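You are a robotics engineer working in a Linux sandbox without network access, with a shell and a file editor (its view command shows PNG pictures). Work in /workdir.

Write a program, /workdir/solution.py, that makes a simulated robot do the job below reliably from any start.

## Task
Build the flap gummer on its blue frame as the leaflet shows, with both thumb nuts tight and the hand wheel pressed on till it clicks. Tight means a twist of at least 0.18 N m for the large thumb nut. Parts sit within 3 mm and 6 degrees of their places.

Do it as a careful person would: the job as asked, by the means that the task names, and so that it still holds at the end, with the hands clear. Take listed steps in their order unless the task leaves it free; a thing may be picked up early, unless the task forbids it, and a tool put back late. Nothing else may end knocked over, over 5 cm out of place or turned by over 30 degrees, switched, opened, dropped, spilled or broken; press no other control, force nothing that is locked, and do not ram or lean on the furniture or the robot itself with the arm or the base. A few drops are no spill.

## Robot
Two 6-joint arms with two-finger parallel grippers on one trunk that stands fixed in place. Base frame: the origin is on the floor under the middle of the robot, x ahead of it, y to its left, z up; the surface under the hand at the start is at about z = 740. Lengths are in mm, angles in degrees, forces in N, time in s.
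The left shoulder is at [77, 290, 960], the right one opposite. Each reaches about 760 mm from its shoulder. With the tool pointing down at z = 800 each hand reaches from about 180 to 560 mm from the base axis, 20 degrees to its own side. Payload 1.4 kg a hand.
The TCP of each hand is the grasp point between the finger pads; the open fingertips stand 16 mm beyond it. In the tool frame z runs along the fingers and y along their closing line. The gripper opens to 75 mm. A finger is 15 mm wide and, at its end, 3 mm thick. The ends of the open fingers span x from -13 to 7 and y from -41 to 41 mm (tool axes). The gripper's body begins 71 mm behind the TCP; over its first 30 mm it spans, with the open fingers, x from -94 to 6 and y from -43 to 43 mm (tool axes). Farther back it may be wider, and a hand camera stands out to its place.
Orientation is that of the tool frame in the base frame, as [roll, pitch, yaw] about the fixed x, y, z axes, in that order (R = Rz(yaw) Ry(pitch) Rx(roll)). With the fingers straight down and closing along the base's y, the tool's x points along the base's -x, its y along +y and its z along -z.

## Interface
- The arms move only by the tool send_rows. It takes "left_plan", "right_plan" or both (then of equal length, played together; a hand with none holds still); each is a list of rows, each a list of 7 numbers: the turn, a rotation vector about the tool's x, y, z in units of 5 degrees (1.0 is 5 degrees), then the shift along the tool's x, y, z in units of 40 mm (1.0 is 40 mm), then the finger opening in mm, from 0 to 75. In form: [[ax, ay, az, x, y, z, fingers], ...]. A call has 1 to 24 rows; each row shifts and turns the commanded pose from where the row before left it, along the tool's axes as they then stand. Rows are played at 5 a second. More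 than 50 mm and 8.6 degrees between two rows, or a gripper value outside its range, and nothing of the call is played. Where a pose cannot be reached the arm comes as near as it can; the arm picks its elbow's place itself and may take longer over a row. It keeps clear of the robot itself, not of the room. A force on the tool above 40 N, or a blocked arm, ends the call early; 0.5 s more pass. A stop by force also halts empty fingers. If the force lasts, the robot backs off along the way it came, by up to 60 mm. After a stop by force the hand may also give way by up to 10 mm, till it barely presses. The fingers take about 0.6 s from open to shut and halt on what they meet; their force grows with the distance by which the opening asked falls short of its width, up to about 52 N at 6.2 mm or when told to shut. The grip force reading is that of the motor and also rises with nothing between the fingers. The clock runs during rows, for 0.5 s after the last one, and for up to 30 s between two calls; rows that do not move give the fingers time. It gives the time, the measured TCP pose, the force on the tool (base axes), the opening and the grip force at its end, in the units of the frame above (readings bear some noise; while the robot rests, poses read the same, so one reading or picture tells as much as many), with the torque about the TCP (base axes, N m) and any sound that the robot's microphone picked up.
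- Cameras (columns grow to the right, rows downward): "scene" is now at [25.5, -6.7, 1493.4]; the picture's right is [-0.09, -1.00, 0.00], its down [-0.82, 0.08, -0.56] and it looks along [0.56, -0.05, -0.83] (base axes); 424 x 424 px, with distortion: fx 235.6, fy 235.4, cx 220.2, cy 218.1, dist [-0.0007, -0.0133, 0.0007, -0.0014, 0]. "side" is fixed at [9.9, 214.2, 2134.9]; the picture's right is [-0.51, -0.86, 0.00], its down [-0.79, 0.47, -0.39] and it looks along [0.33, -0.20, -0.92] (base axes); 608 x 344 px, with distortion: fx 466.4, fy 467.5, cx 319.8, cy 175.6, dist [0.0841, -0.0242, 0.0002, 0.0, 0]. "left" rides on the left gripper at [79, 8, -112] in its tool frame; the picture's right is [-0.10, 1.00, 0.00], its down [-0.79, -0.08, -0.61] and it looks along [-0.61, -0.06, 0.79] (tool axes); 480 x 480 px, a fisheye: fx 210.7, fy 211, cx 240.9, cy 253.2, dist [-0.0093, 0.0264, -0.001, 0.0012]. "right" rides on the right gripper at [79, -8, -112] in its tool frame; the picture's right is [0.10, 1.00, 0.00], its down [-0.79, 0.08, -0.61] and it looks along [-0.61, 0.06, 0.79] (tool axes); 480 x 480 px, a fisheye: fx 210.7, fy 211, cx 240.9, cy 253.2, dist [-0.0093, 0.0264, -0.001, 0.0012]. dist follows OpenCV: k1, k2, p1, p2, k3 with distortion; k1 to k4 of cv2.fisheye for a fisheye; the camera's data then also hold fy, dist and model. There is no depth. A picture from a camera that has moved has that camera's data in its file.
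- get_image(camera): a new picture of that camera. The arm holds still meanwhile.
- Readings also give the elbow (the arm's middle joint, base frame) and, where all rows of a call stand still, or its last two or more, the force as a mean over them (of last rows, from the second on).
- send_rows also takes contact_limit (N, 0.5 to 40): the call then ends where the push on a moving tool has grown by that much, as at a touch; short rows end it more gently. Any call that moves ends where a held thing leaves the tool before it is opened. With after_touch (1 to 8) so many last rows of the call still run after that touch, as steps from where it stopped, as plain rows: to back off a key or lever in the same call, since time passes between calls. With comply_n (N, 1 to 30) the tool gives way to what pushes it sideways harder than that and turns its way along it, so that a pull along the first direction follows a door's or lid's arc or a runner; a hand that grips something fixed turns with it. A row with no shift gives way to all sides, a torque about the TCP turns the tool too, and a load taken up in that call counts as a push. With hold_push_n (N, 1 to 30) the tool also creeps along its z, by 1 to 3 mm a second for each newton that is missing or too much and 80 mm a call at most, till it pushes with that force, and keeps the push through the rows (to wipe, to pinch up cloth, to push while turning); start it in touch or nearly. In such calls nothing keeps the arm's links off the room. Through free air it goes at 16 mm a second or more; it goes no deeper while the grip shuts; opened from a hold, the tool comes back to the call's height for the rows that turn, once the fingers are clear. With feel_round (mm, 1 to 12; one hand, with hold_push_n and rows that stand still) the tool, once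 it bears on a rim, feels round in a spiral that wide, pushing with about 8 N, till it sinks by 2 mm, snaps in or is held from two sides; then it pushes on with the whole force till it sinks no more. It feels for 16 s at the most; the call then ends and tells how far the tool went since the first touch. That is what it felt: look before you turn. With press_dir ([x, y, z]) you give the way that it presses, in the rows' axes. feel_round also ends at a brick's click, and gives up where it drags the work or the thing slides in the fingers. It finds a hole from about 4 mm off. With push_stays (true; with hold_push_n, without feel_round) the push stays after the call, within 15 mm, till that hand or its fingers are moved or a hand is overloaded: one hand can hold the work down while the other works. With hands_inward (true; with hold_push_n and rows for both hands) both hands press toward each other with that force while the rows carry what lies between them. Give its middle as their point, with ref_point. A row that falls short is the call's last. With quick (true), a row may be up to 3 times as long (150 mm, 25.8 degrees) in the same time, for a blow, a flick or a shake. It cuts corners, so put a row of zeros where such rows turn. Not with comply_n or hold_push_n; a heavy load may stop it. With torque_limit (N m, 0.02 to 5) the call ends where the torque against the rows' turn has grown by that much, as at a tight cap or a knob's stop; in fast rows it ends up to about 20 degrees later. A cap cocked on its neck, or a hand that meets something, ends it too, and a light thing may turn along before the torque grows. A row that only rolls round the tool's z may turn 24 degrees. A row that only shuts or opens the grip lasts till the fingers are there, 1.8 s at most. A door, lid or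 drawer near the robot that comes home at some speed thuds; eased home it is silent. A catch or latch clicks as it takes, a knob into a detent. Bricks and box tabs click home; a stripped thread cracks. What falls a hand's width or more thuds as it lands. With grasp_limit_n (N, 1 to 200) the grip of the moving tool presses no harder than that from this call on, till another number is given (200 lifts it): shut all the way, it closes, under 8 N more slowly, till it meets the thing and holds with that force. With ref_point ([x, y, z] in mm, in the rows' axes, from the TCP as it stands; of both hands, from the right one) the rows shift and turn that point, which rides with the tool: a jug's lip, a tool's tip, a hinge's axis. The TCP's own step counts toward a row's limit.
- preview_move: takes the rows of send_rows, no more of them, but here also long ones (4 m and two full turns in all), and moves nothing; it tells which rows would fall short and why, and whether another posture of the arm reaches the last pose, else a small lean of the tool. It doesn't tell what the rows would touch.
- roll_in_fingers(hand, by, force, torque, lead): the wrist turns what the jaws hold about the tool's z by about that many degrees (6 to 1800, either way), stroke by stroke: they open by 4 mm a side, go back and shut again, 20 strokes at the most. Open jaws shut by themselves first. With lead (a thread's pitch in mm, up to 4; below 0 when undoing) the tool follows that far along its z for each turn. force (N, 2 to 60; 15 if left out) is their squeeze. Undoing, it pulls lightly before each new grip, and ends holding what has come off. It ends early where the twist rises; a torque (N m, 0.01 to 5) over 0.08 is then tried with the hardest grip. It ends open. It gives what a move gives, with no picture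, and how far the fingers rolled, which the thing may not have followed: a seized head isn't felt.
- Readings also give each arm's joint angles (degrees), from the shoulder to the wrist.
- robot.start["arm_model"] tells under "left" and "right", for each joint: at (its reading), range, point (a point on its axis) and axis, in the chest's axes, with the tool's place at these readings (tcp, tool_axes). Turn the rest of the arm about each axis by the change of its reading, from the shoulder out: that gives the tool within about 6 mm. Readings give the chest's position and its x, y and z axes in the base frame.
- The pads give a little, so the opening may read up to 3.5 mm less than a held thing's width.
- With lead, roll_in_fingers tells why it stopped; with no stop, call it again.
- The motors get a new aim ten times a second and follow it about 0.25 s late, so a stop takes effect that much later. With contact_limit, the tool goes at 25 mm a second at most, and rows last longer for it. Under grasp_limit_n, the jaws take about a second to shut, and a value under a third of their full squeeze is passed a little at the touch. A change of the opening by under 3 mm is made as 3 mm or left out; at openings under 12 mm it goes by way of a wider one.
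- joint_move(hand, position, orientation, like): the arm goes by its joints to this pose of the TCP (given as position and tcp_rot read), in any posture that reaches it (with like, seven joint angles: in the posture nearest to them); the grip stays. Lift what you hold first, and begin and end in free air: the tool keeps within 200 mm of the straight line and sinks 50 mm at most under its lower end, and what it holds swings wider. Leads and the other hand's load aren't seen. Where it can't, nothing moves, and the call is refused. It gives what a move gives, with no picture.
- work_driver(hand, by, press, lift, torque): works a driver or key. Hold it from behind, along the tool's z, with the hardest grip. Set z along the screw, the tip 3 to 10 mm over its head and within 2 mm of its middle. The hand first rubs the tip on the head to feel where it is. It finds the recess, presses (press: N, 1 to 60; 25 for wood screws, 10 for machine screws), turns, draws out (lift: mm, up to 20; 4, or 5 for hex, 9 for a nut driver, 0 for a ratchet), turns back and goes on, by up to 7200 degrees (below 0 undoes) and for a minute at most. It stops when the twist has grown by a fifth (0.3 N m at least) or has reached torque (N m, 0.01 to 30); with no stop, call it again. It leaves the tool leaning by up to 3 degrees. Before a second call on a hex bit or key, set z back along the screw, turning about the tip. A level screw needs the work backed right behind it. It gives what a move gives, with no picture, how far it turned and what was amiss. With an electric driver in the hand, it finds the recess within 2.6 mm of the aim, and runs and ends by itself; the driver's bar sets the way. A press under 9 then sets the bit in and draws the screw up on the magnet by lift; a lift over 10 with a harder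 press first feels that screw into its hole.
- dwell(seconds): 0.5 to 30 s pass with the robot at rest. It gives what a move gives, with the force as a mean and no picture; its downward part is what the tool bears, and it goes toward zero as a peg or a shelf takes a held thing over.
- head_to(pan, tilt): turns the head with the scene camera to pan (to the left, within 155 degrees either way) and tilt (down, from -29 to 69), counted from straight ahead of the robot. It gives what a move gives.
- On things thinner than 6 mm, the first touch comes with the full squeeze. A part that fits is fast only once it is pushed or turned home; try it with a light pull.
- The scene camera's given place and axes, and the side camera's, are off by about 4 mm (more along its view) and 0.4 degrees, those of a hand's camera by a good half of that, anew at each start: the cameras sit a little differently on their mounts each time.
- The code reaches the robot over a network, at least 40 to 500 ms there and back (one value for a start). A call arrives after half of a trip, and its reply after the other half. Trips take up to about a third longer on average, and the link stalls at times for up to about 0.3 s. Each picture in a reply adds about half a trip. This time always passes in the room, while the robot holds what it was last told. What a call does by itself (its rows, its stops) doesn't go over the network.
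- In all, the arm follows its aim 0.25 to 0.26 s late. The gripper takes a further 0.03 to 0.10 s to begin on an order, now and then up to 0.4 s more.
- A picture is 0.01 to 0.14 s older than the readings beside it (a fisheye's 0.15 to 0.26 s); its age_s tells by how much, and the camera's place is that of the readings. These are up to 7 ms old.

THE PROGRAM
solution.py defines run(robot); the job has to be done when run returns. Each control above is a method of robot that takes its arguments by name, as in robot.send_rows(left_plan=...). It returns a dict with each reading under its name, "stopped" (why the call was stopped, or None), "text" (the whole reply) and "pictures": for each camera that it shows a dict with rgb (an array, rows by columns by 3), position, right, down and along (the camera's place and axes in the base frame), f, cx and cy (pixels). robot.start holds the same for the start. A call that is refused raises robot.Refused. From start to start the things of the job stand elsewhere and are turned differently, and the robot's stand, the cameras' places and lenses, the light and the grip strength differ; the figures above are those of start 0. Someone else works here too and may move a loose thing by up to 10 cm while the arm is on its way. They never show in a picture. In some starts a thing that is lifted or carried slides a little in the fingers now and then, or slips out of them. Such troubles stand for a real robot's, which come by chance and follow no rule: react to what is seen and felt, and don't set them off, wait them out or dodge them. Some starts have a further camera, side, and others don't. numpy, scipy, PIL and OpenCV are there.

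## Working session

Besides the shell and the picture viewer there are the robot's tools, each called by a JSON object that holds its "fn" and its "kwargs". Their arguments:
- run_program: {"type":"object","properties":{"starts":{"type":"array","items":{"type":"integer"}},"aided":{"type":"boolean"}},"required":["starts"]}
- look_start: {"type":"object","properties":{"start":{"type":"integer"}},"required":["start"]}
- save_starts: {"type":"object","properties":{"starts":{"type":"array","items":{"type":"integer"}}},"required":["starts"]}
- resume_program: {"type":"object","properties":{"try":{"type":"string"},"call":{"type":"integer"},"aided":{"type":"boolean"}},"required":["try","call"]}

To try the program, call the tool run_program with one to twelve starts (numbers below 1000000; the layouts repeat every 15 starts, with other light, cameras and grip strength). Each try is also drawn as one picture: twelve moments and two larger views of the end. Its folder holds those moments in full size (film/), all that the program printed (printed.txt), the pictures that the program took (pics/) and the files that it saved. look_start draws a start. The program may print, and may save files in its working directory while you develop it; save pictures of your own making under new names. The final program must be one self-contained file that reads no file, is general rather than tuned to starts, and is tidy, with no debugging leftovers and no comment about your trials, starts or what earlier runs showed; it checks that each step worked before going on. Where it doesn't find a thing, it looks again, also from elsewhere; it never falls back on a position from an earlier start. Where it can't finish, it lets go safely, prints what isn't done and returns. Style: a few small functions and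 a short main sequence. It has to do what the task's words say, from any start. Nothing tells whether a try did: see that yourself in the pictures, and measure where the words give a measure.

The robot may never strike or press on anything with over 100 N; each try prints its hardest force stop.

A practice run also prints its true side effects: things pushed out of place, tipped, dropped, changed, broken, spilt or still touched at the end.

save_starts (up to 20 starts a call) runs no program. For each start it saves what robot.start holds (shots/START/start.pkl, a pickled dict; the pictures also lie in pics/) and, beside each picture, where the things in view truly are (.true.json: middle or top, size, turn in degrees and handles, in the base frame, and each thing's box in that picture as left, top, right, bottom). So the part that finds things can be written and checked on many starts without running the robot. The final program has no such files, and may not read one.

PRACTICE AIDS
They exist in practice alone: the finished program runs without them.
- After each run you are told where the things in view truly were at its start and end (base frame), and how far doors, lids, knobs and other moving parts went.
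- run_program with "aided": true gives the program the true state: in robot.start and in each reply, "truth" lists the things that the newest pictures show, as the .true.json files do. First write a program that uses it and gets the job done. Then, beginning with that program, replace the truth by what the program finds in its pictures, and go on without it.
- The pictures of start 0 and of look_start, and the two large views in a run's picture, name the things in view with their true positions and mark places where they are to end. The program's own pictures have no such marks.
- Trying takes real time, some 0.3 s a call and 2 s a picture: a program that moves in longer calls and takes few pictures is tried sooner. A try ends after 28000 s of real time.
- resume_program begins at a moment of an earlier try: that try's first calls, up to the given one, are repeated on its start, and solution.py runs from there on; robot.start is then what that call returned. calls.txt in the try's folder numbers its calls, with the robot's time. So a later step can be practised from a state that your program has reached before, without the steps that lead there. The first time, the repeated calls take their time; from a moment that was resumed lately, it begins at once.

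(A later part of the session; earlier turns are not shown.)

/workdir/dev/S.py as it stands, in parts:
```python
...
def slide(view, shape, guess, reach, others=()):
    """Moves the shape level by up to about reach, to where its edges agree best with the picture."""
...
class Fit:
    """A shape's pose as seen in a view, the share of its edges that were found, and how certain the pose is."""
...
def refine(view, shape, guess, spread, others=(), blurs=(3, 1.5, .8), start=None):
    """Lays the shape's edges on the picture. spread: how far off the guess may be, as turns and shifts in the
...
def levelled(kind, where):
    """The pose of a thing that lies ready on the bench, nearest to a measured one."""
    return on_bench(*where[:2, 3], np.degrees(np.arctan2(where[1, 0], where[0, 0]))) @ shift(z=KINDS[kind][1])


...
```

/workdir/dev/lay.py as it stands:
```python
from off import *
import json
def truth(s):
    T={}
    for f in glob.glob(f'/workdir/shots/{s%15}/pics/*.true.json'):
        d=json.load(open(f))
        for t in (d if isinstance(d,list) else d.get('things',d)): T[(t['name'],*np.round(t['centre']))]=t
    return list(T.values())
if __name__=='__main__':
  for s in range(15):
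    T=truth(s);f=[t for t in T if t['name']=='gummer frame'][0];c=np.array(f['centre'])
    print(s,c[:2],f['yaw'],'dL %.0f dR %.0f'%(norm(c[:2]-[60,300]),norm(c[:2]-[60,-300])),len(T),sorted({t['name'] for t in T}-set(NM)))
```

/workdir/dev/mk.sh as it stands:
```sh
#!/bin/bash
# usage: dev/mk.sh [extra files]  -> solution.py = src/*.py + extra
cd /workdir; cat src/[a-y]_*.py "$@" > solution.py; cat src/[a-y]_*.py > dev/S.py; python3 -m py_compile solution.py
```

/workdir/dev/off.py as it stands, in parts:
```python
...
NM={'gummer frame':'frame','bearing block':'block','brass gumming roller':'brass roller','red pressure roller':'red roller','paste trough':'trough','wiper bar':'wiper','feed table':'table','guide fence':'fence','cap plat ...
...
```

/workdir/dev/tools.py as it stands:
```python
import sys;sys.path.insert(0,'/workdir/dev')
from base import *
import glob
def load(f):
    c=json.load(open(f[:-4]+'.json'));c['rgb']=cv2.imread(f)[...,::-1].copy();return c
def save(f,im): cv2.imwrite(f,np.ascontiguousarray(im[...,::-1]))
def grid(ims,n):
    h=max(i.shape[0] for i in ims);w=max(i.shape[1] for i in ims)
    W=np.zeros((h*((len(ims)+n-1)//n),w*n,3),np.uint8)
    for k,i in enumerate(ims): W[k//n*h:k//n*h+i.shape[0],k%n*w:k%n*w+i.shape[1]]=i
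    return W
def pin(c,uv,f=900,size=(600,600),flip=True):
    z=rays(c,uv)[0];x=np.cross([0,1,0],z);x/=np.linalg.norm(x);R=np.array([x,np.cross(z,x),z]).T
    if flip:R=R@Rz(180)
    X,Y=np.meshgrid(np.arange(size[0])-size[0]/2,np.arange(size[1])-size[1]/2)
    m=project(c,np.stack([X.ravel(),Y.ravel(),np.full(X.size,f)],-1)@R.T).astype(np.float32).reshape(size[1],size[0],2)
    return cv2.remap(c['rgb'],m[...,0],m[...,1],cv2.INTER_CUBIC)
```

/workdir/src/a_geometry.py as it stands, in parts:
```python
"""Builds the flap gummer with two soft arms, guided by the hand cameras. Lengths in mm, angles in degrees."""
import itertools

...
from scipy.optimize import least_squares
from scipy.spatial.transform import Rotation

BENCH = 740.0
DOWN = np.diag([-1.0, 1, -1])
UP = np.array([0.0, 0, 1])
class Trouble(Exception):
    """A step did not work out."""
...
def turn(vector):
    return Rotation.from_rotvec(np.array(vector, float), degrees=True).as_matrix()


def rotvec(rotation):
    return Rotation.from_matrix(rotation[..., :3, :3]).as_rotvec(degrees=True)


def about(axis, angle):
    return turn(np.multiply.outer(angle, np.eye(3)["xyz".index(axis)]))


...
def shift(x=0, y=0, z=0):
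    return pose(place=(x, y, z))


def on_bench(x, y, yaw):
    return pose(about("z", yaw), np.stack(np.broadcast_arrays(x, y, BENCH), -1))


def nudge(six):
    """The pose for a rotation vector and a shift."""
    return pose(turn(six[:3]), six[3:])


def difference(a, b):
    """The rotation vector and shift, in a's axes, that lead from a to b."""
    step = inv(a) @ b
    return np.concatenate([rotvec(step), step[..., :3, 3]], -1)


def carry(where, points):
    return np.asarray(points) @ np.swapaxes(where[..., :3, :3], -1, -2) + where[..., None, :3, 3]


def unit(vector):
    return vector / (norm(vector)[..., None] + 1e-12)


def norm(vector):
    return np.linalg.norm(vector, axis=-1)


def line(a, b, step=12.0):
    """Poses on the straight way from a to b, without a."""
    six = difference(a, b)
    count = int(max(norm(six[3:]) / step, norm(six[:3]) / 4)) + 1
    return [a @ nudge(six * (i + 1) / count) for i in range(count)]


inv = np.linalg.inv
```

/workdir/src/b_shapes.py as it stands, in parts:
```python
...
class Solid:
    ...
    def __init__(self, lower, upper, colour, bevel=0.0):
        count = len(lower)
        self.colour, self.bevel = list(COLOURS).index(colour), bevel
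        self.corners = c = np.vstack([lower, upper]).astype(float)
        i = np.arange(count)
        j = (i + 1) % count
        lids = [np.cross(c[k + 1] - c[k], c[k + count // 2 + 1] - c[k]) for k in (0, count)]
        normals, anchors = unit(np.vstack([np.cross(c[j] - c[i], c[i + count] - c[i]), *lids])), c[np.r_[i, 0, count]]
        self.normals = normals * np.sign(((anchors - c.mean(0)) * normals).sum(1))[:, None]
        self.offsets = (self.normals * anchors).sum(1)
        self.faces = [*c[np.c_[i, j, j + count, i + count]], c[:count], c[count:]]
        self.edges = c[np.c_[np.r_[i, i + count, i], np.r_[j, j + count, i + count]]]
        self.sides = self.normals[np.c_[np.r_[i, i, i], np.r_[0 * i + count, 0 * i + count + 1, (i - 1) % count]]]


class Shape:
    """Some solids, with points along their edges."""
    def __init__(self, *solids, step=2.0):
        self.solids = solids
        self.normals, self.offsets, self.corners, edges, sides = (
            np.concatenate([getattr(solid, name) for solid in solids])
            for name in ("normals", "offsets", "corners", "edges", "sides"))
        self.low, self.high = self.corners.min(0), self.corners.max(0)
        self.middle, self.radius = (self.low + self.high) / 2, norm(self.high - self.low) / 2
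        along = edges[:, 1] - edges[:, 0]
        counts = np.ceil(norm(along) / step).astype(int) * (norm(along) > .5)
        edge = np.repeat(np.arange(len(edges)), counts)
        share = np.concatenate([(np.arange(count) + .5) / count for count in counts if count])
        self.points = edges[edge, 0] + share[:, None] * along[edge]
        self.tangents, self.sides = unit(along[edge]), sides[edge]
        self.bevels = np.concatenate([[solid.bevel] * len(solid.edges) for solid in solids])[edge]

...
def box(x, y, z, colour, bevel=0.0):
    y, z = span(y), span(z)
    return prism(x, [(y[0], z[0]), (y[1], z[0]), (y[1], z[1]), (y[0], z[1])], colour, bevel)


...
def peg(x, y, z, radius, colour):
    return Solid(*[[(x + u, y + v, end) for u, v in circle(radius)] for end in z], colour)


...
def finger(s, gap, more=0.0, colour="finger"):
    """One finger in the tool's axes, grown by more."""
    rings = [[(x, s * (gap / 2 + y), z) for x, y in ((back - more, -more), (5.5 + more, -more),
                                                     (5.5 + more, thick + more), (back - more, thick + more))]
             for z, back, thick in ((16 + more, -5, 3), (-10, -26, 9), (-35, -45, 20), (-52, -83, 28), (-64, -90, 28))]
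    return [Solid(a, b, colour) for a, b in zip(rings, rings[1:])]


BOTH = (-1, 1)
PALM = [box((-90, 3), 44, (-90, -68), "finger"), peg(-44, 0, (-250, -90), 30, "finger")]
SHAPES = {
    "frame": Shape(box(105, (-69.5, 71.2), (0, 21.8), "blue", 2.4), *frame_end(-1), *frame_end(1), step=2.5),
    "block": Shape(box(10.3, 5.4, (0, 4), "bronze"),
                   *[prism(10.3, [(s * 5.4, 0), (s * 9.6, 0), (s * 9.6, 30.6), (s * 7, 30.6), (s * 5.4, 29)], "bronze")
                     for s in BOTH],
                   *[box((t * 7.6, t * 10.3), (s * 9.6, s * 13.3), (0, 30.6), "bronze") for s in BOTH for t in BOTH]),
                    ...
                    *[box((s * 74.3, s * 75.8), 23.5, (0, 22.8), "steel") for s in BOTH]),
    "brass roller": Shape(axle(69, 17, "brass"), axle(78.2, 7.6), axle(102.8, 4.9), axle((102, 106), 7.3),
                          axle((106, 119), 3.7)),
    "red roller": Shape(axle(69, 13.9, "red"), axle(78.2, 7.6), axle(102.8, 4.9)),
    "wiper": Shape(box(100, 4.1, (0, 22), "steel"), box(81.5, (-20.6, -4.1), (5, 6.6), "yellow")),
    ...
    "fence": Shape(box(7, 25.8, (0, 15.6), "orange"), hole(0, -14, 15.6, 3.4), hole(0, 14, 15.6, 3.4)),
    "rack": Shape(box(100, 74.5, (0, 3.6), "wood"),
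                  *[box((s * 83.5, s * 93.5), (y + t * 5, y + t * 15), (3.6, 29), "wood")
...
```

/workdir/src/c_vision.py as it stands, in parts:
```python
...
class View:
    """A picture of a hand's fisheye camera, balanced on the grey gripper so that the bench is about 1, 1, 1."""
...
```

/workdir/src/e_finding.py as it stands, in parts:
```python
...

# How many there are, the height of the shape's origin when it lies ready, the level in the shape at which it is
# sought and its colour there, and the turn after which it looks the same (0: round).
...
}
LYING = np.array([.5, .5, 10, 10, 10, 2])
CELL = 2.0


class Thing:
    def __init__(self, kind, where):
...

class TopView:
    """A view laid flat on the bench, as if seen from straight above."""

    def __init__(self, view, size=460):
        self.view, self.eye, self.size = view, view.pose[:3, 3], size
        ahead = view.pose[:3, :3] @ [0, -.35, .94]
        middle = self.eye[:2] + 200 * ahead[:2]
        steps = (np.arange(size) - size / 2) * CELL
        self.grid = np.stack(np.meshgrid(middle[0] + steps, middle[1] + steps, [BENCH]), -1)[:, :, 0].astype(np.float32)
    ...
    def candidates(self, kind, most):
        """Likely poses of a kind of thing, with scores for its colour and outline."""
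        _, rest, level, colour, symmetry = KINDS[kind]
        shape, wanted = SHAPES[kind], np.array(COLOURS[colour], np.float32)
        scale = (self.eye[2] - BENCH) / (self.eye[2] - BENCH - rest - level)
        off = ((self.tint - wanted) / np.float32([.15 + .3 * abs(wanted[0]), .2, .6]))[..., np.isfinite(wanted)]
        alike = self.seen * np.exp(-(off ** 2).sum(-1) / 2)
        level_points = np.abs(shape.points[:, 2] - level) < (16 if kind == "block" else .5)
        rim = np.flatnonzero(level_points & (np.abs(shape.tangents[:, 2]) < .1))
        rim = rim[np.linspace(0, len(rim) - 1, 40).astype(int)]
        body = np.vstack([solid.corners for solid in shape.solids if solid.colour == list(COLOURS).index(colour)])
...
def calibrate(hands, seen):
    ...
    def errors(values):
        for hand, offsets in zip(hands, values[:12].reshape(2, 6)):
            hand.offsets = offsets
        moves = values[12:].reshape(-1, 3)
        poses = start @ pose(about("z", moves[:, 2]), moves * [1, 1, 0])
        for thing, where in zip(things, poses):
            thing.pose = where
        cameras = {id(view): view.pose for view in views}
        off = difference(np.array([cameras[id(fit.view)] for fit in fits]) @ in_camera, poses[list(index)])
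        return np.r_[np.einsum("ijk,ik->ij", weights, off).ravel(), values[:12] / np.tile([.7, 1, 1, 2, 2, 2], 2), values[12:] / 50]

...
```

```bash
cd /workdir
python3 - <<'E'
s=open('src/b_shapes.py').read()
s=s.replace('''        self.middle, self.radius = (self.low + self.high) / 2, norm(self.high - self.low) / 2
''','''        self.middle, self.radius = (self.low + self.high) / 2, norm(self.high - self.low) / 2
        self.first = np.cumsum([0] + [len(solid.offsets) for solid in solids[:-1]])
''')
s=s.replace("        self.faces = [*c[np.c_[i, j, j + count, i + count]], c[:count], c[count:]]\n","        self.faces = [*c[np.c_[i, j, j + count, i + count]], c[:count], c[count:]]\n")
s=s.replace('''PALM = [box((-90, 3), 44, (-90, -68), "finger"), peg(-44, 0, (-250, -90), 30, "finger")]
''','''PALM = [box((-90, 3), 44, (-90, -68), "finger"), peg(-44, 0, (-250, -90), 30, "finger")]
HOUSING = Shape(*PALM, box((-45, -12), 22, (-90, -68), "finger"), box((70, 101), 22, (-137, -107), "finger"),
                box((3, 70), 15, (-140, -120), "finger"), step=16).points
''')
s=s.replace('''    "rack": Shape(''','''    "rest": Shape(box(80, 28, (0, 14), "wood")),
    "rack": Shape(''')
open('src/b_shapes.py','w').write(s)
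s=open('src/c_vision.py').read()
open('src/c_vision.py','w').write(s)
E
cat > src/d_arm.py <<'E'


# ---------------------------------------------------------------- arms

LOWEST = np.array([-145, -88, -72, -178, -80, -118.0])
HIGHEST = np.array([145, 118, 85, -2, 80, 118.0])
UPPER_ARM, FOREARM, WRIST, TOOL = np.array([(0, 0, 264), (245, 0, 60), (0, 0, -74), (-44, 0, -166.3)])
# For each joint: its stiffness in N mm a degree, the middle and half the width of the band of aims in which friction
# holds it, and by how much it scatters in a small step.
STIFFNESS = np.array([1750, 1900, 1900, 235, 235, 160])
SAG, SLACK = np.array([0, -.3, -.15, 0, 0, 0]), np.array([.33, 1.5, .85, 1.1, 1.1, .8])
SCATTER = np.array([.07, .25, .25, .14, .1, .12])


def links(side, joints):
    """The poses of elbow, wrist and tool for the joint angles of the left (side 1) or right (-1) arm."""
    swing, shoulder, elbow, pitch, roll, spin = np.moveaxis(joints, -1, 0)
    elbow = (shift(60, 300 * side, 960) @ pose(about("z", swing)) @ pose(about("y", shoulder), (20, 0, 0))
             @ pose(about("y", elbow), UPPER_ARM))
    wrist = elbow @ pose(about("y", pitch), FOREARM)
    return elbow, wrist, wrist @ pose(about("x", roll) @ about("z", spin), WRIST) @ pose(DOWN, TOOL)


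def inverse(side, tool):
    """The joint angles for one or many poses of the tool; out of reach, the elbow's goes beyond its range."""
    rotation = tool[..., :3, :3] @ DOWN
    x, y, z = np.moveaxis(tool[..., :3, 3] - rotation @ TOOL - [60, 300 * side, 960], -1, 0)
    swing = np.arctan2(y, x)
    cos, sin = np.cos(swing)[..., None], np.sin(swing)[..., None]
    ahead, aside = cos * rotation[..., 0, :] + sin * rotation[..., 1, :], cos * rotation[..., 1, :] - sin * rotation[..., 0, :]
    pitch = np.arctan2(ahead[..., 2], rotation[..., 2, 2])
    x, z, upper, fore = np.hypot(x, y) - 20 + 74 * np.sin(pitch), z + 74 * np.cos(pitch), norm(UPPER_ARM), norm(FOREARM)
    bend = np.arccos(np.clip((x * x + z * z - upper ** 2 - fore ** 2) / (2 * upper * fore), -1, 1))
    shoulder = np.arctan2(x, z) - np.arctan2(fore * np.sin(bend), upper + fore * np.cos(bend))
    elbow = bend - np.arctan2(FOREARM[0], FOREARM[2])
    return np.degrees(np.stack([swing, shoulder, elbow, pitch - shoulder - elbow, -np.arcsin(aside[..., 2].clip(-1, 1)),
                                np.arctan2(aside[..., 0], aside[..., 1])], -1))


class Hand:
    """One arm with its gripper and camera. It is steered by its joint angles, which are soft and stick."""

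    def __init__(self, robot, name):
        self.robot, self.name, self.side = robot, name, 1 if name == "left" else -1
        self.shoulder = np.array([60, 300 * self.side, 960])
        self.offsets, self.force, self.opening, self.held = np.zeros(6), np.zeros(3), 75.0, None
        self.read(robot.start)
        self.aim = self.joints
        camera = robot.start["pictures"][name]
        axes = turn(rotvec(np.transpose([camera["right"], camera["down"], camera["along"]])))
        self.mount = inv(self.pose) @ pose(axes, camera["position"])

    def read(self, reply):
        name, side = self.name, self.side
        rough = np.delete(reply[name + "_joint angles"], 2) * [-side, 1, 1, 1, side, side] - [0, 0, 90, 90, 90 * side, 0]
        rotation = Rotation.from_euler("xyz", reply[name + "_tcp_rot"], degrees=True).as_matrix()
        self.joints = np.clip(inverse(side, pose(rotation, reply[name + "_position"])), rough - .1, rough + .1)
        self.gap, self.reply = reply[name + "_width"], reply

    def tool_at(self, joints):
        return links(self.side, joints + self.offsets)[2]

    @property
    def pose(self):
        return self.tool_at(self.joints)

    def joints_for(self, tool):
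        return inverse(self.side, tool) - self.offsets

    def margin(self, tool):
        """How far the joints stay from the ends of their ranges at these poses; the elbow's counts less."""
        joints = self.joints_for(tool)
        return (np.minimum(joints - LOWEST, HIGHEST - joints) * [1, 1, .5, 1, 1, 1]).min(-1)

    def nearest(self, tool):
        """The joint angles for a pose, which is leant outward as far as the reach demands."""
        axis = unit(np.cross(tool[:3, 3] - self.shoulder, UP))
        leant = pose(turn(np.outer(np.arange(0, 60, .5), axis)) @ tool[:3, :3], tool[:3, 3])
        return np.clip(self.joints_for(leant[np.minimum(self.margin(leant), 1.5).argmax()]), LOWEST, HIGHEST)

    def hull(self, joints, gap):
        """Points on fingers, gripper and forearm."""
        elbow, wrist, tool = links(self.side, joints + self.offsets)
        fingers = Shape(*finger(-1, gap), *finger(1, gap), step=7).points
        under = [(x, y, z) for x, z in ((40, -35), (100, 15), (160, 25), (220, 20)) for y in (-25, 25)]
        motors = [(x, y, z) for x in (-95, -30, 35) for y in (-30, 30) for z in (-105, -30)]
        return np.concatenate([carry(tool, np.vstack([fingers, HOUSING])), carry(elbow, under), carry(wrist, motors)], -2)

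    def slopes(self, joints, place):
        """How the tool turns, and how a place on it shifts, for a degree of each joint."""
        tools = self.tool_at(joints + np.eye(7, 6, -1) / 100)
        marks = tools @ inv(tools[0]) @ shift(*place)
        return difference(marks[0], marks[1:]) * 100

    def look(self):
        return View(self.robot.get_image(camera=self.name)["pictures"][self.name], self)

    def jump(self, joints):
        """Goes by the joints; afterwards the aim is known for certain."""
        goal = links(self.side, joints)[2]
        angles = Rotation.from_matrix(goal[:3, :3]).as_euler("xyz", degrees=True)
        self.read(self.robot.joint_move(hand=self.name, position=goal[:3, 3].tolist(), orientation=angles.tolist()))
        self.aim = joints

    def rows(self, aims):
        """The rows that lead the aim through these joint angles."""
        rows = []
        for aim in np.clip(aims, LOWEST, HIGHEST):
            for count in itertools.count(1):
                poses = links(self.side, np.linspace(self.aim, aim, count + 1))[2]
                steps = difference(poses[:-1], poses[1:])
                if norm(steps[:, :3]).max() < 8.4 and norm(steps[:, 3:]).max() < 48:
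                    break
            rows += [[*step.tolist(), float(self.opening)] for step in steps / [5, 5, 5, 40, 40, 40]]
            self.aim = aim
        return rows

    def play(self, aims):
        rows = self.rows(aims)
        for first in range(0, len(rows), 24):
            self.read(self.robot.send_rows(**{self.name + "_plan": rows[first:first + 24]}))
            if self.reply["stopped"] or "out of reach" in self.reply["text"]:
                reason = self.reply["stopped"] or "out of reach"
                self.jump(self.joints)
                raise Trouble(f"the {self.name} arm was stopped: {reason}")

    def bias(self, joints):
        """By how much the aim has to lead the joints to bear the arm, what it holds and the force it is to give."""
        tool = self.tool_at(joints)
        force = self.force + (UP * KINDS[self.held.kind].weight if self.held else 0)
        place = (tool @ self.held.local if self.held else tool)[:3, 3]
        return SAG + self.slopes(joints, place)[:, 3:] @ force / STIFFNESS

    def follow(self, path):
        """Drags the joints through these angles, then lets them rest in the middle of their friction."""
        aims, stuck, lead = [], self.joints, np.zeros(6)
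        for goal in path:
            moving = np.abs(goal - stuck) > .08
            lead, stuck = np.where(moving, np.sign(goal - stuck) * SLACK, lead), np.where(moving, goal, stuck)
            aims.append(stuck + lead + self.bias(stuck))
        self.play([*aims, aims[-1], aims[-1], aims[-1] - lead])

    def glide(self, path, pace=1.0):
        """Follows a path of joint angles with a soft start and stop; pace 1 is about 170 mm a second."""
        path = np.vstack([self.joints, *path])
        tools = self.tool_at(path)
        steps = difference(tools[:-1], tools[1:])
        gone = np.cumsum([0, *np.maximum(norm(steps[:, :3]) / 6.5, norm(steps[:, 3:]) / 34) + 1e-6]) / pace
        count = int(gone[-1] + min(4, 1 + 2 * gone[-1]))
        speeds = np.minimum(np.minimum(np.arange(count), np.arange(count)[::-1]) + .7, 3.5)
        self.follow(np.transpose([np.interp(np.cumsum(speeds) / speeds.sum() * gone[-1], gone, axis) for axis in path.T]))

    def way(self, start, goal):
        return [self.nearest(tool) for tool in line(start, goal)]

    def move(self, goal, pace=1.0):
        self.glide(self.way(self.pose, goal), pace)

    def grip(self, opening):
        rows, self.opening = 3 + int(abs(opening - self.gap) / 25), opening
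        self.play([self.joints + self.bias(self.joints)] * rows)

    def settle(self, goal, place, spread, dip=False, tries=6):
        """Brings the tool to a pose with as few joints as will do. spread: the turns and the shifts at a place
        that are tolerable. With dip the shoulder stays, so that the goal is reached later by that joint alone."""
        for _ in range(tries):
            here = carry(self.pose @ inv(goal), place)[0]
            error = np.r_[rotvec(goal @ inv(self.pose)), place - here] / spread
            slopes, choices = self.slopes(self.joints, here) / spread, []
            for moved in itertools.product((0, 1), (1,) if dip else (0, 1), *[(0, 1)] * 4):
                step = np.linalg.lstsq(slopes.T * moved, error, rcond=None)[0]
                noise = SCATTER * norm(slopes) * moved * [1, not dip, 1, 1, 1, 1]
                choices.append((norm(error - step @ slopes) ** 2 + noise @ noise + .2 * sum(moved), step))
            step = min(choices, key=lambda choice: choice[0])[1] * [1, not dip, 1, 1, 1, 1]
            if np.abs(step).max() < .08 or choices[0][0] < 1.2:
                return
            self.follow([self.joints + step + np.sign(step.round(3)) * .05])

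    def dip(self, place, depth):
        """Lowers a place on the tool by the shoulder alone, which keeps the other joints' errors out of it."""
        angle = -depth / self.slopes(self.joints, place)[1, 5]
        self.glide([self.joints + np.eye(6)[1] * angle], .1)
E
python3 - <<'E'
s=open('/workdir/src/e_finding.py').read()
a=s.index("# How many there are");b=s.index("class TopView")
s=s[:a]+'''LYING = np.array([.5, .5, 10, 10, 10, 2])
CELL = 2.0


'''+s[b:]
s=s.replace("_, rest, level, colour, symmetry = KINDS[kind]","_, rest, level, colour, symmetry = KINDS[kind][:5]")
s=s.replace("thing.pose = where","thing.put(where)")
open('/workdir/src/e_finding.py','w').write(s)
E
cat > src/b_things.py <<'E'


# ---------------------------------------------------------------- the kit

# count: how many there are. rest: the height of the shape's origin when it lies ready. level, colour: where in the
# shape it is sought, and what shows there. period: the turn after which it looks the same (0: round). weight: in N.
# grips: the axis that the fingers close along, the width there, the height of the pads, the lowest level for the
# fingertips, and how far off the middle they may be. gates: the heights over its seat at which it enters a fit.
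Kind = collections.namedtuple("Kind", "count rest level colour period weight grips gates", defaults=(0, (), ()))
KINDS = {
    "frame": Kind(1, 0, 21.8, "blue", 360),
    "rack": Kind(1, 0, 3.6, "wood", 180),
    "block": Kind(4, 0, 15, "bronze", 180, .8, [("x", 20.6, 24, 1, 0), ("y", 26.6, 24, 1, 0)]),
    "trough": Kind(1, 0, 22.8, "steel", 180, 1, [("y", 50, 14, 6, 60)], [88, 4]),
    "brass roller": Kind(1, 25, 0, "brass", 360, 5, [("y", 34, -2, -12, 20)], [60, 28]),
    "wiper": Kind(1, 0, 6.6, "yellow", 360, 2, [("y", 8.2, 15, 9, 40)], [54, 11]),
    "red roller": Kind(1, 25, 0, "red", 180, 2, [("y", 27.8, -1, -12, 40)], [28]),
    "cap": Kind(2, 0, 8.4, "steel", 180, .6, [("x", 22, 4, 0, 18), ("y", 57.8, 4, 0, 0)], [29]),
    "buffer": Kind(2, 0, 9.3, "black", 0, 0, [("y", 18, 4, .5, 0)], [21]),
    "nut": Kind(2, 0, 12.1, "brass", 0, .4, [("y", 25, 6, 2, 0)], [11]),
    "wheel": Kind(1, 0, 23, "black", 0, .5, [("y", 54, 19, 2, 0)]),
    "table": Kind(1, 14, 5.8, "cream", 180, .7, [("y", 56, 3, -2, 60)], [20]),
    "fence": Kind(2, 0, 15.6, "orange", 180, .2, [("x", 14, 9, 2, 16), ("y", 51.6, 9, 2, 0)], [14]),
}
# The leaflet's steps: each part with its seat in the frame's axes.
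STEPS = [
    *[("block", shift(s * 90, 15.4, 45)) for s in BOTH],
    ("trough", shift(0, 15.4, 21.8)),
    ("brass roller", shift(0, 15.4, 54.2)),
    ("wiper", shift(0, 53.3, 48.5)),
    *[("block", shift(s * 90, 15.4, 76)) for s in BOTH],
    ("red roller", shift(0, 15.4, 85.2)),
    *[("cap", shift(s * 90, 15.4, 108)) for s in BOTH],
    *[("buffer", shift(s * 90, 35.4, 116.4)) for s in BOTH],
    *[("nut", shift(s * 90, 35.4, 125.7)) for s in BOTH],
    ("wheel", pose(about("y", 90), (106, 15.4, 54.2))),
    ("table", shift(0, -37.1, 64)),
    *[("fence", shift(s * 66, -37.1, 69.8)) for s in BOTH],
]


class Thing:
    """A thing on the bench, or one that rides on a hand or on the frame."""

    def __init__(self, kind, where):
        self.kind, self.shape, self.on, self.local = kind, SHAPES[kind], None, where

    @property
    def pose(self):
        return self.on.pose @ self.local if self.on else self.local

    @property
    def place(self):
        return self.pose[:3, 3]

    def put(self, where, on=None):
        self.on, self.local = on, inv(on.pose) @ where if on else where


def symmetries(kind):
    """The turns that leave a part as it was."""
    period = KINDS[kind].period or 15
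    rolls = np.arange(0, 360, 15) if "roller" in kind else [0]
    return pose(about("z", np.arange(0, 360, period))[:, None] @ about("x", rolls)).reshape(-1, 4, 4)


def alike(kind, where, wanted):
    """Of the poses that are as good as where, the one that is turned most like wanted."""
    poses = where @ symmetries(kind)
    return poses[(poses * wanted)[:, :3, :3].sum((1, 2)).argmax()]
E
sed -i 's/^import itertools/import collections\nimport itertools/' src/a_geometry.py
cat > src/f_planning.py <<'E'


# ---------------------------------------------------------------- planning

Grasp = collections.namedtuple("Grasp", "tool width cost")
Move = collections.namedtuple("Move", "hand grasp source target opening final")


def clearance(points, things):
    """How far each set of points keeps from the things, which count as solid down to the bench."""
    gaps = np.full(points.shape[:-1], 25.0)
    for thing in things:
        shape, where = thing.shape, thing.pose
        corners = carry(where, shape.corners)
        near = ((points > corners.min(0) - [25, 25, 200]) & (points < corners.max(0) + 25)).all(-1)
        if near.any():
            normals = shape.normals @ where[:3, :3].T
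            offsets = shape.offsets + normals @ where[:3, 3] + 1e3 * (normals[:, 2] < -.3)
            outside = points[near].astype(np.float32) @ normals.T.astype(np.float32) - offsets.astype(np.float32)
            gaps[near] = np.minimum(gaps[near], np.maximum.reduceat(outside, shape.first, 1).min(1))
    return gaps.min(-1)


def grasps(kind):
    """The ways to hold a part: poses of the tool in the part's axes."""
    found, tip = [], finger(1, 0)[0].corners
    for axis, width, height, lowest, reach in KINDS[kind].grips:
        flips = (0, 180) if KINDS[kind].period == 360 else (0,)
        for flip, tilt, off in itertools.product(flips, range(-50, 61, 5), sorted({-reach, -reach / 2, 0, reach / 2, reach})):
            tool = pose(about("y", -tilt) @ DOWN, (off, 0, height)) @ shift(2, 0, -9)
            tool = shift(z=max(0, lowest - carry(tool, tip)[:, 2].min())) @ tool
            cost = (tilt / 30) ** 2 * (kind != "wheel") + 3 * (off / (reach or 1)) ** 2 + 3 * (width > KINDS[kind].grips[0][1])
            found.append(Grasp(pose(about("z", flip + 90 * (axis == "x"))) @ tool, width, cost))
    return found


def strain(hand, tools, rise):
    """How awkward it is for an arm to take these poses and to rise straight up from them."""
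    margins = np.minimum(hand.margin(tools), hand.margin(shift(z=rise) @ tools))
    return np.where(margins > 1.5, 8 * np.exp(-margins / 8), np.inf)


def crowding(hand, tools, gap, things, least):
    """How near the hand comes to the things and the bench at these poses, as a cost."""
    hull = hand.hull(hand.joints_for(tools), gap)
    low = np.where(norm(hull - tools[..., None, :3, 3]) > 60, hull[..., 2] - BENCH - 6, hull[..., 2] - BENCH + 15).min(-1)
    gaps = np.minimum(clearance(hull, things), np.where(low < 14, low - 14 * (hull[..., 2].min(-1) < BENCH - 1), 25))
    return np.where(gaps > least, 5 * np.exp(-gaps / 3), np.inf)


class Station:
    """Poses in which a part may rest, with what it costs to have each hand and grasp at them."""

    def __init__(self, hands, ways, poses, things, rise=30, play=8, least=2, extra=0):
        self.hands, self.ways, self.poses, self.things, self.play, self.least = hands, ways, poses, things, play, least
        self.tools = poses[:, :, None] @ np.array([way.tool for way in ways])
        self.costs = np.array([strain(hand, self.tools, rise) for hand in hands]) + np.reshape(extra, (-1, 1))
        self.checked = np.zeros(self.costs.shape, bool)

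    def best(self):
        """The cost for each place and each pair of hand and grasp."""
        return np.hstack(self.costs.min(2))

    def check(self, place, pair):
        """Gives the best pose of the part for this pair, and whether its cost was known to include the crowding."""
        side, way = divmod(pair, len(self.ways))
        at = side, place, self.costs[side, place, :, way].argmin(), way
        known, self.checked[at] = self.checked[at], True
        if not known:
            gap = min(75, self.ways[way].width + 2 * self.play)
            self.costs[at] += crowding(self.hands[side], self.tools[at[1:]], gap, self.things, self.least)
        return self.poses[at[1:3]], known


def route(stations, price):
    """The cheapest way of a part through these stations: for each leg the pair of hand and grasp and both poses."""
    for _ in range(600):
        totals, steps = np.zeros(1), []
        for here, there in zip(stations, stations[1:]):
            holding = totals[:, None] + here.best() + price
            arriving = holding.min(0) + there.best()
            totals = arriving.min(1)
            steps.append((holding.argmin(0), arriving.argmin(1)))
        if not np.isfinite(totals.min()):
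            break
        place, legs, sure = totals.argmin(), [], True
        for here, there, (origins, pairs) in list(zip(stations, stations[1:], steps))[::-1]:
            pair = pairs[place]
            (source, a), (target, b) = here.check(origins[pair], pair), there.check(place, pair)
            legs.insert(0, (pair, source, target))
            place, sure = origins[pair], sure and a and b
        if sure:
            return totals.min() + 8 * len(legs), legs
    return np.inf, []
E
```

```text
(no output)
```

```bash
cd /workdir && ls runs/009_start29/pics | head; df -h /workdir | tail -1; python3 - <<'E'
s=open('/workdir/src/b_things.py').read()
for a,b in (('1, 0), ("y", 26.6, 24, 1, 0)]),','1, 0), ("y", 26.6, 24, 1, 0)], [106]),'),('[88, 4]','[110, 26]'),('[60, 28]','[114, 83]'),('[54, 11]','[103, 59]'),('[28])','[114])'),('[29])','[137])'),('[21])','[137])'),('[11])','[137])'),('[20])','[84])'),('[14])','[84])'),
  ("gates: the heights over its seat at which it enters a fit.","gates: the heights in the frame at which it enters a fit.")):
    assert a in s,a
    s=s.replace(a,b)
open('/workdir/src/b_things.py','w').write(s)
s=open('/workdir/src/b_shapes.py').read()
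s=s.replace('''BOTH = (-1, 1)
PALM''','''@functools.lru_cache
def finger_points(gap):
    return Shape(*finger(-1, gap), *finger(1, gap), step=7).points


BOTH = (-1, 1)
PALM''')
open('/workdir/src/b_shapes.py','w').write(s)
s=open('/workdir/src/d_arm.py').read()
s=s.replace("        fingers = Shape(*finger(-1, gap), *finger(1, gap), step=7).points\n","")
s=s.replace("        return np.concatenate([carry(tool, np.vstack([fingers, HOUSING])), carry(elbow, under), carry(wrist, motors)], -2)",
"        gripper = np.vstack([finger_points(round(gap)), HOUSING])\n        return np.concatenate([carry(tool, gripper), carry(elbow, under), carry(wrist, motors)], -2)")
open('/workdir/src/d_arm.py','w').write(s)
E
sed -i 's/^import itertools/import functools\nimport itertools/' src/a_geometry.py
cat > src/f_planning.py <<'E'


# ---------------------------------------------------------------- planning

Grasp = collections.namedtuple("Grasp", "tool width cost")
Leg = collections.namedtuple("Leg", "hand grasp opening source target")


def clearance(points, things):
    """How far each set of points keeps from the things, which count as solid down to the bench."""
    gaps = np.full(points.shape[:-1], 25.0)
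    for thing in things:
        shape, where = thing.shape, thing.pose
        corners = carry(where, shape.corners)
        near = ((points > corners.min(0) - [25, 25, 200]) & (points < corners.max(0) + 25)).all(-1)
        if near.any():
            normals = shape.normals @ where[:3, :3].T
            offsets = shape.offsets + normals @ where[:3, 3] + 1e3 * (normals[:, 2] < -.3)
            outside = points[near].astype(np.float32) @ normals.T.astype(np.float32) - offsets.astype(np.float32)
            gaps[near] = np.minimum(gaps[near], np.maximum.reduceat(outside, shape.first, 1).min(1))
    return gaps.min(-1)


@functools.lru_cache
def grasps(kind):
    """The ways to hold a part, with the tool's pose in the part's axes."""
    found, tip = [], finger(1, 0)[0].corners
    flips, tilts = (0, 180) if KINDS[kind].period == 360 else (0,), (*range(-50, 51, 10), -45, 45, 54, 57)
    for axis, width, height, lowest, reach in KINDS[kind].grips:
        for flip, tilt, off in itertools.product(flips, tilts, sorted({-reach, 0, reach})):
            tool = pose(about("y", -tilt) @ DOWN, (off, 0, height)) @ shift(2, 0, -9)
            tool = shift(z=max(0, lowest - carry(tool, tip)[:, 2].min())) @ tool
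            cost = (tilt / 30) ** 2 + 5 * (off != 0) + 3 * (width > KINDS[kind].grips[0][1])
            found.append(Grasp(pose(about("z", flip + 90 * (axis == "x"))) @ tool, width, cost))
    return found


def strain(hand, tools, rise):
    """How awkward it is for an arm to take these poses and to rise straight up from them."""
    margins = np.minimum(hand.margin(tools), hand.margin(shift(z=rise) @ tools))
    return np.where(margins > 1.5, 8 * np.exp(-np.abs(margins) / 8), np.inf)


def crowding(hand, tool, gap, things, least):
    """How near the hand comes to the things and the bench at this pose, as a cost."""
    hull = hand.hull(hand.joints_for(tool), gap)
    heights = hull[:, 2] - BENCH
    room = min(clearance(hull, things), np.where(norm(hull - tool[:3, 3]) < 60, 10 * heights + 20, heights - 3).min())
    return 5 * np.exp(-room / 3) if room > least else np.inf


class Station:
    """Places at which a part may rest, with what it costs to have each hand and grasp there. The fingers open by
    play on each side; at a place that is askew, they turn the part by that much as they shut."""

    def __init__(self, hands, kind, places, things, rise=30, play=8, least=2, askew=0):
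        self.hands, self.grasps, self.things, self.least = hands, grasps(kind), things, least
        self.poses = np.reshape(places, (-1, 1, 4, 4)) @ symmetries(kind)
        self.tools = self.poses[:, :, None] @ np.array([grasp.tool for grasp in self.grasps])
        askew = np.radians(np.abs(askew) + np.zeros(len(self.poses)))[:, None]
        widths = [grasp.width for grasp in self.grasps] / np.cos(askew) + 15 * np.tan(askew)
        self.openings = np.minimum(widths + 2 * play, 75)
        extra = np.where(widths < 68, 25 * askew, np.inf)[:, None]
        self.costs = np.array([strain(hand, self.tools, rise) + extra for hand in hands])
        self.checked = np.zeros(self.costs.shape, bool)

    def best(self):
        """The cost for each place and each pair of hand and grasp."""
        return np.hstack(self.costs.min(2))

    def check(self, place, pair):
        """Gives the part's best pose for this pair, and whether its cost already included the crowding."""
        side, grasp = divmod(pair, len(self.grasps))
        at = side, place, self.costs[side, place, :, grasp].argmin(), grasp
        known, self.checked[at] = self.checked[at], True
        if not known:
            self.costs[at] += crowding(self.hands[side], self.tools[at[1:]], self.openings[place, grasp], self.things, self.least)
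        return self.poses[at[1:3]], known


def route(*stations):
    """The cheapest way of a part through these stations, as its cost and its legs."""
    hands, ways = stations[0].hands, stations[0].grasps
    price = np.tile([grasp.cost for grasp in ways], len(hands)) + 8
    for _ in range(800):
        totals, choices = np.zeros(1), []
        for here, there in zip(stations, stations[1:]):
            holding = totals[:, None] + here.best() + price
            arriving = holding.min(0) + there.best()
            totals = arriving.min(1)
            choices.insert(0, (here, there, holding.argmin(0), arriving.argmin(1)))
        if not np.isfinite(totals.min()):
            break
        place, legs, sure = totals.argmin(), [], True
        for here, there, origins, pairs in choices:
            pair, (side, grasp) = pairs[place], divmod(pairs[place], len(ways))
            (target, a), (source, b) = there.check(place, pair), here.check(origins[pair], pair)
            place, sure = origins[pair], sure and a and b
            legs.insert(0, Leg(hands[side], ways[grasp], here.openings[place, grasp], source, target))
        if sure:
            return totals.min(), legs
    return np.inf, []
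E
cat > src/g_handling.py <<'E'


# ---------------------------------------------------------------- handling parts

class Work:
    """The robot's hands and what is known about the bench."""

    def __init__(self, robot):
        self.hands, self.things = [Hand(robot, "left"), Hand(robot, "right")], []

    @property
    def frame(self):
        return self.things[0]

    def besides(self, *things):
        return [thing for thing in self.things if thing not in things]


def parked(hand):
    return np.array([60 * hand.side, -25, 15, -10, 0, 0.0])


def lifted(tool, height):
    return shift(z=height - tool[2, 3]) @ tool


def travel(work, hand, goal):
    """Takes a hand up, over everything and down to a pose, once the other hand is out of the way."""
    for other in work.hands:
        if other is not hand and hand.name and np.abs(other.joints - parked(other)).max() > 8 and not other.force.any():
            cross(work, other, other.tool_at(parked(other)))
    cross(work, hand, goal)


def cross(work, hand, goal):
    start, load = hand.pose, carry(hand.held.local, hand.held.shape.points[::9]) if hand.held else np.zeros((1, 3))
    for height in max(start[2, 3], goal[2, 3]) + np.arange(0, 260, 20):
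        over = np.linspace(*(hand.nearest(lifted(tool, height)) for tool in (start, goal)), 24)
        points = np.hstack([hand.hull(over, max(hand.gap, hand.opening)), carry(hand.tool_at(over), load)])
        if clearance(points, work.besides(hand.held)).min() > 18 and points[..., 2].min() > BENCH + 50:
            break
    hand.glide([*hand.way(start, lifted(start, height)), *over, *hand.way(lifted(goal, height), goal)])


def track(work, view, thing, spread, reach=0, guess=None):
    """Fits a thing in a view near where it is thought to be."""
    kind, others = KINDS[thing.kind], work.besides(thing)
    guess, start = thing.pose if guess is None else guess, thing.pose
    spread = np.where([not "roller" in thing.kind, 1, kind.period, 1, 1, 1], spread, .01)
    try:
        if reach:
            guess = start = slide(view, thing.shape, guess, reach, others)[0]
        return refine(view, thing.shape, guess, spread, others, start=start)
    except Trouble:
        return Fit(view, guess, 0, None)


def see_frame(work, view, reach=0):
    frame = work.frame
    fit = track(work, view, frame, [1, 1, 3, 5, 5, 4], reach, levelled("frame", frame.pose))
    if fit.share < .3:
        raise Trouble("the frame is not where it was")
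    frame.put(fit.pose)


def see_held(work, view):
    """Measures how the held part lies in the fingers, which leave it free only along their pads."""
    hand, part = view.hand, view.hand.held
    closing = np.abs(part.local[1, :3])
    fit = track(work, view, part, np.r_[.7 + 3 * closing, 3 - 2.6 * closing])
    if fit.share < .25:
        raise Trouble(f"the {part.kind} is not in the fingers as it was")
    part.put(fit.pose, hand)


def pick(work, part, leg):
    hand, grasp = leg.hand, leg.grasp
    approach = inv(part.pose) @ leg.source @ grasp.tool
    hand.opening = 75
    travel(work, hand, shift(z=75) @ part.pose @ approach)
    fit = track(work, hand.look(), part, [1, 1, 6, 8, 8, 3], 14)
    if fit.share < .3:
        raise Trouble(f"the {part.kind} is not where it was")
    part.put(fit.pose)
    hand.opening = leg.opening
    goal = pose((levelled(part.kind, part.pose) @ approach)[:3, :3], (part.pose @ approach)[:3, 3])
    hand.move(goal, .6)
    hand.settle(goal, goal[:3, 3], np.array([2, 2, 2, 1.5, 1.5, 1.2]), tries=3)
    off = difference(hand.pose, goal) * [0, 1, 0, 1, 0, 1]
    hand.grip(0)
    if abs(hand.gap - grasp.width + 1) > 3.5:
        raise Trouble(f"the fingers did not get the {part.kind}")
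    hand.held = part
    part.put(hand.pose @ nudge(off) @ inv(grasp.tool), hand)
    hand.move(shift(z=35) @ hand.pose, .6)


def holding(hand, where):
    """The tool's pose that brings the held part to where."""
    return where @ inv(hand.held.local)


def let_go(hand, on=None, play=5, rise=40):
    part, hand.held = hand.held, None
    part.put(part.pose, on)
    hand.grip(min(75, hand.gap + 2 * play))
    hand.move(shift(z=rise) @ hand.pose, .5)


def set_down(work, hand, where):
    part = hand.held
    travel(work, hand, holding(hand, shift(z=30) @ where))
    see_held(work, hand.look())
    hand.move(holding(hand, shift(z=-2) @ where), .3)
    let_go(hand, play=8)
    part.put(levelled(part.kind, part.pose))


def enter(work, hand, seat, gate):
    """Lines the held part up over the mouth of a fit and lowers it in; tries to either side if it catches."""
    part = hand.held

    def at(height, aside=0):
        return work.frame.pose @ shift(aside, 0, height - seat[2, 3]) @ seat

    def height():
        return (inv(work.frame.pose) @ part.pose)[2, 3]

    turns = min(1.5, 45 / part.shape.radius)
    for aside in (0, 0, .8, -.8, 1.6, -1.6):
        hand.move(holding(hand, at(gate + 9)), .4)
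        for _ in range(2):
            view = hand.look()
            see_held(work, view)
            see_frame(work, view)
            before = hand.joints
            hand.settle(holding(hand, at(gate, aside)), at(gate)[:3, 3], np.array([1.2, 1.2, turns, .5, .5, .5]), dip=True)
            if np.abs(hand.joints - before).max() < .5:
                break
        depth = max(gate - 9, seat[2, 3] - 4)
        hand.dip(part.place, height() - depth)
        if height() < depth + 5.5:
            return
    raise Trouble(f"the {part.kind} does not go in")


def mount(work, hand, seat):
    """Lowers the held part to its seat and lets go of it."""
    part, frame = hand.held, work.frame
    gates, level = KINDS[part.kind].gates, seat[2, 3]
    travel(work, hand, holding(hand, frame.pose @ shift(z=gates[0] + 30 - level) @ seat))
    view = hand.look()
    see_held(work, view)
    see_frame(work, view, 12)
    for gate in gates:
        enter(work, hand, seat, gate)
    hand.move(holding(hand, frame.pose @ shift(z=-4) @ seat), .25)
    if (inv(frame.pose) @ part.pose)[2, 3] > level + 2.5:
        raise Trouble(f"the {part.kind} sticks on its way down")
    let_go(hand, frame, 3.5, gates[0] + 15 - level)
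    part.put(frame.pose @ seat, frame)


def seated(work, hand, part):
    """Looks whether a part sits at its seat."""
    view = hand.look()
    see_frame(work, view)
    fit = track(work, view, part, [2, 2, 2, 2, 2, 2])
    off = difference(part.pose, fit.pose)
    return fit.share > .25 and norm(off[:3]) < 5 and norm(off[3:]) < 2.8


def spots(work, part):
    """Free places on the bench at which a part may be set down."""
    grid = np.mgrid[200:640:20, -640:641:20].reshape(2, -1).T
    points = np.vstack([carry(thing.pose, thing.shape.points[::5]) for thing in work.besides(part)])[:, :2]
    room = np.minimum(cKDTree(points).query(grid)[0], work.room(grid)) - part.shape.radius
    found = []
    while len(found) < 30 and room.max() > 18:
        reach = np.min([norm(grid - hand.shoulder[:2]) for hand in work.hands], 0)
        found.append(grid[np.where(room > 18, np.minimum(room, 40) - np.abs(reach - 380) / 8, -np.inf).argmax()])
        room[norm(grid - found[-1]) < 50] = 0
    yaws = np.arange(0, KINDS[part.kind].period or 1, 30)
    return [on_bench(x, y, yaw) @ shift(z=-part.shape.low[2]) for x, y in found for yaw in yaws]


def plan(work, part, seat):
    """The legs that take a part to its seat, straight or by way of one or two free places."""
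    hands, kind, others = work.hands, part.kind, work.besides(part)
    askew = [0] if "roller" in kind or not KINDS[kind].period else [0, -15, 15, -30, 30, -42, 42]
    source = Station(hands, kind, part.pose @ pose(about("z", askew)), others, askew=askew)
    goal = Station(hands, kind, work.frame.pose @ seat, others, KINDS[kind].gates[0] + 12 - seat[2, 3], 3, -2)
    routes = [route(source, goal)]
    if routes[0][0] > 20 and "roller" not in kind and (free := spots(work, part)):
        between = Station(hands, kind, free, others)
        routes += [route(source, between, goal)]
        routes += [route(source, between, between, goal)] if routes[1][0] > 32 else []
    return min(routes, key=lambda item: item[0])
E
sed -i 's/^from scipy.spatial.transform/from scipy.spatial import cKDTree\nfrom scipy.spatial.transform/' src/a_geometry.py
cat > dev/mkworld.py <<'E'
# dev: survey result with wrong things replaced by the (aligned) truth
from off import *
from lay import truth
import sys
for s in map(int,sys.argv[1:]):
    things,cal=pickle.load(open(f'/workdir/data/world{s}.pkl','rb'));T=[(NM[t['name']],np.array(t['centre'][:2]),t['yaw']) for t in truth(s)]
    P=[(p[:2,3],min([t for t in T if t[0]==k],key=lambda t:norm(t[1]-p[:2,3]))[1]) for k,p in things if k in('frame','block','fence','table')]
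    a,b=(np.array(x)@[1,1j] for x in zip(*P));ok=abs(a-b)<45;a,b=a[ok],b[ok];r=np.vdot(b-b.mean(),a-a.mean());r/=abs(r)
    out=[]
    for k,c,yaw in T:
        z=(c@[1,1j]-b.mean())*r+a.mean();yaw+=np.degrees(np.angle(r));w=on_bench(z.real,z.imag,yaw)@shift(z=KINDS[k].rest);w=w@shift(*-SHAPES[k].middle[:2])
        m=[p for kk,p in things if kk==k and norm(p[:2,3]-w[:2,3])<(12 if k!='frame' else 30)]
        if m and k not in('brass roller',): w=m[0]
        else: print(s,'patched',k,w[:2,3].round(),round(yaw),[(p[:2,3].round(),round(np.degrees(np.arctan2(p[1,0],p[0,0])))) for kk,p in things if kk==k and KINDS[k].count==1])
        out.append((k,w))
    out.sort(key=lambda t:t[0]!='frame')
    for k,p in things:
        if k in('nut','wheel','buffer') and all(norm(p[:2,3]-w[:2,3])>20 for _,w in out) and sum(kk==k for kk,_ in out)<KINDS[k].count: out.append((k,p))
    d=dict(out);m=(d['red roller']+d['brass roller'])/2;out+=[('rack',levelled('rack',pose(d['red roller'][:3,:3],m[:3,3]))),('rest',d['table']@shift(z=-14))]
    print(s,len(out),inv(d['red roller'])[:3]@d['brass roller'][:,3],[(k,p[:2,3].round()) for k,p in out if k in('nut','wheel')])
    pickle.dump((out,cal),open(f'/workdir/data/patched{s}.pkl','wb'))
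E
dev/mk.sh; ./py dev/mkworld.py 24 29 17 19
```

```text
000_left.json
000_left.png
000_right.json
000_right.png
000_scene.json
000_scene.png
000_side.json
000_side.png
006_right.json
006_right.png
/dev/vda        252G  2.7G   79G   4% /
24 patched brass roller [269. 631.] -114 [(array([ 368., -594.]), 91)]
24 patched red roller [291. 700.] -114 [(array([308., 694.]), 155)]
24 21 [71.91  7.52  0.  ] [('nut', array([547., 192.])), ('nut', array([549., -16.])), ('wheel', array([589., 414.]))]
29 patched block [ 280. -280.] 29 []
29 patched brass roller [492. 180.] 172 [(array([490., 194.]), -99)]
29 patched wiper [298. 142.] -97 [(array([277., 150.]), 82)]
29 patched cap [ 396. -327.] -5 []
29 21 [-11.46  79.28   0.  ] [('nut', array([ 418., -470.])), ('wheel', array([ 290., -616.])), ('nut', array([ 495., -669.]))]
17 patched block [ 294. -439.] 24 []
17 patched brass roller [504.  34.] -180 [(array([492.,  47.]), -90)]
17 patched trough [379.  42.] 87 [(array([425.,  40.]), 88)]
17 patched cap [ 705. -550.] 83 []
17 patched buffer [261. -33.] 26 []
17 21 [-11.44  69.93   0.  ] [('nut', array([ 446., -378.])), ('nut', array([ 331., -664.])), ('wheel', array([ 292., -161.]))]
19 patched brass roller [479. 120.] 169 [(array([474., 133.]), -103)]
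19 patched trough [748. 128.] 55 [(array([ 198., -507.]), 89)]
19 21 [-11.07  74.78   0.  ] [('nut', array([ 298., -377.])), ('wheel', array([ 391., -481.])), ('nut', array([ 328., -328.]))]
```

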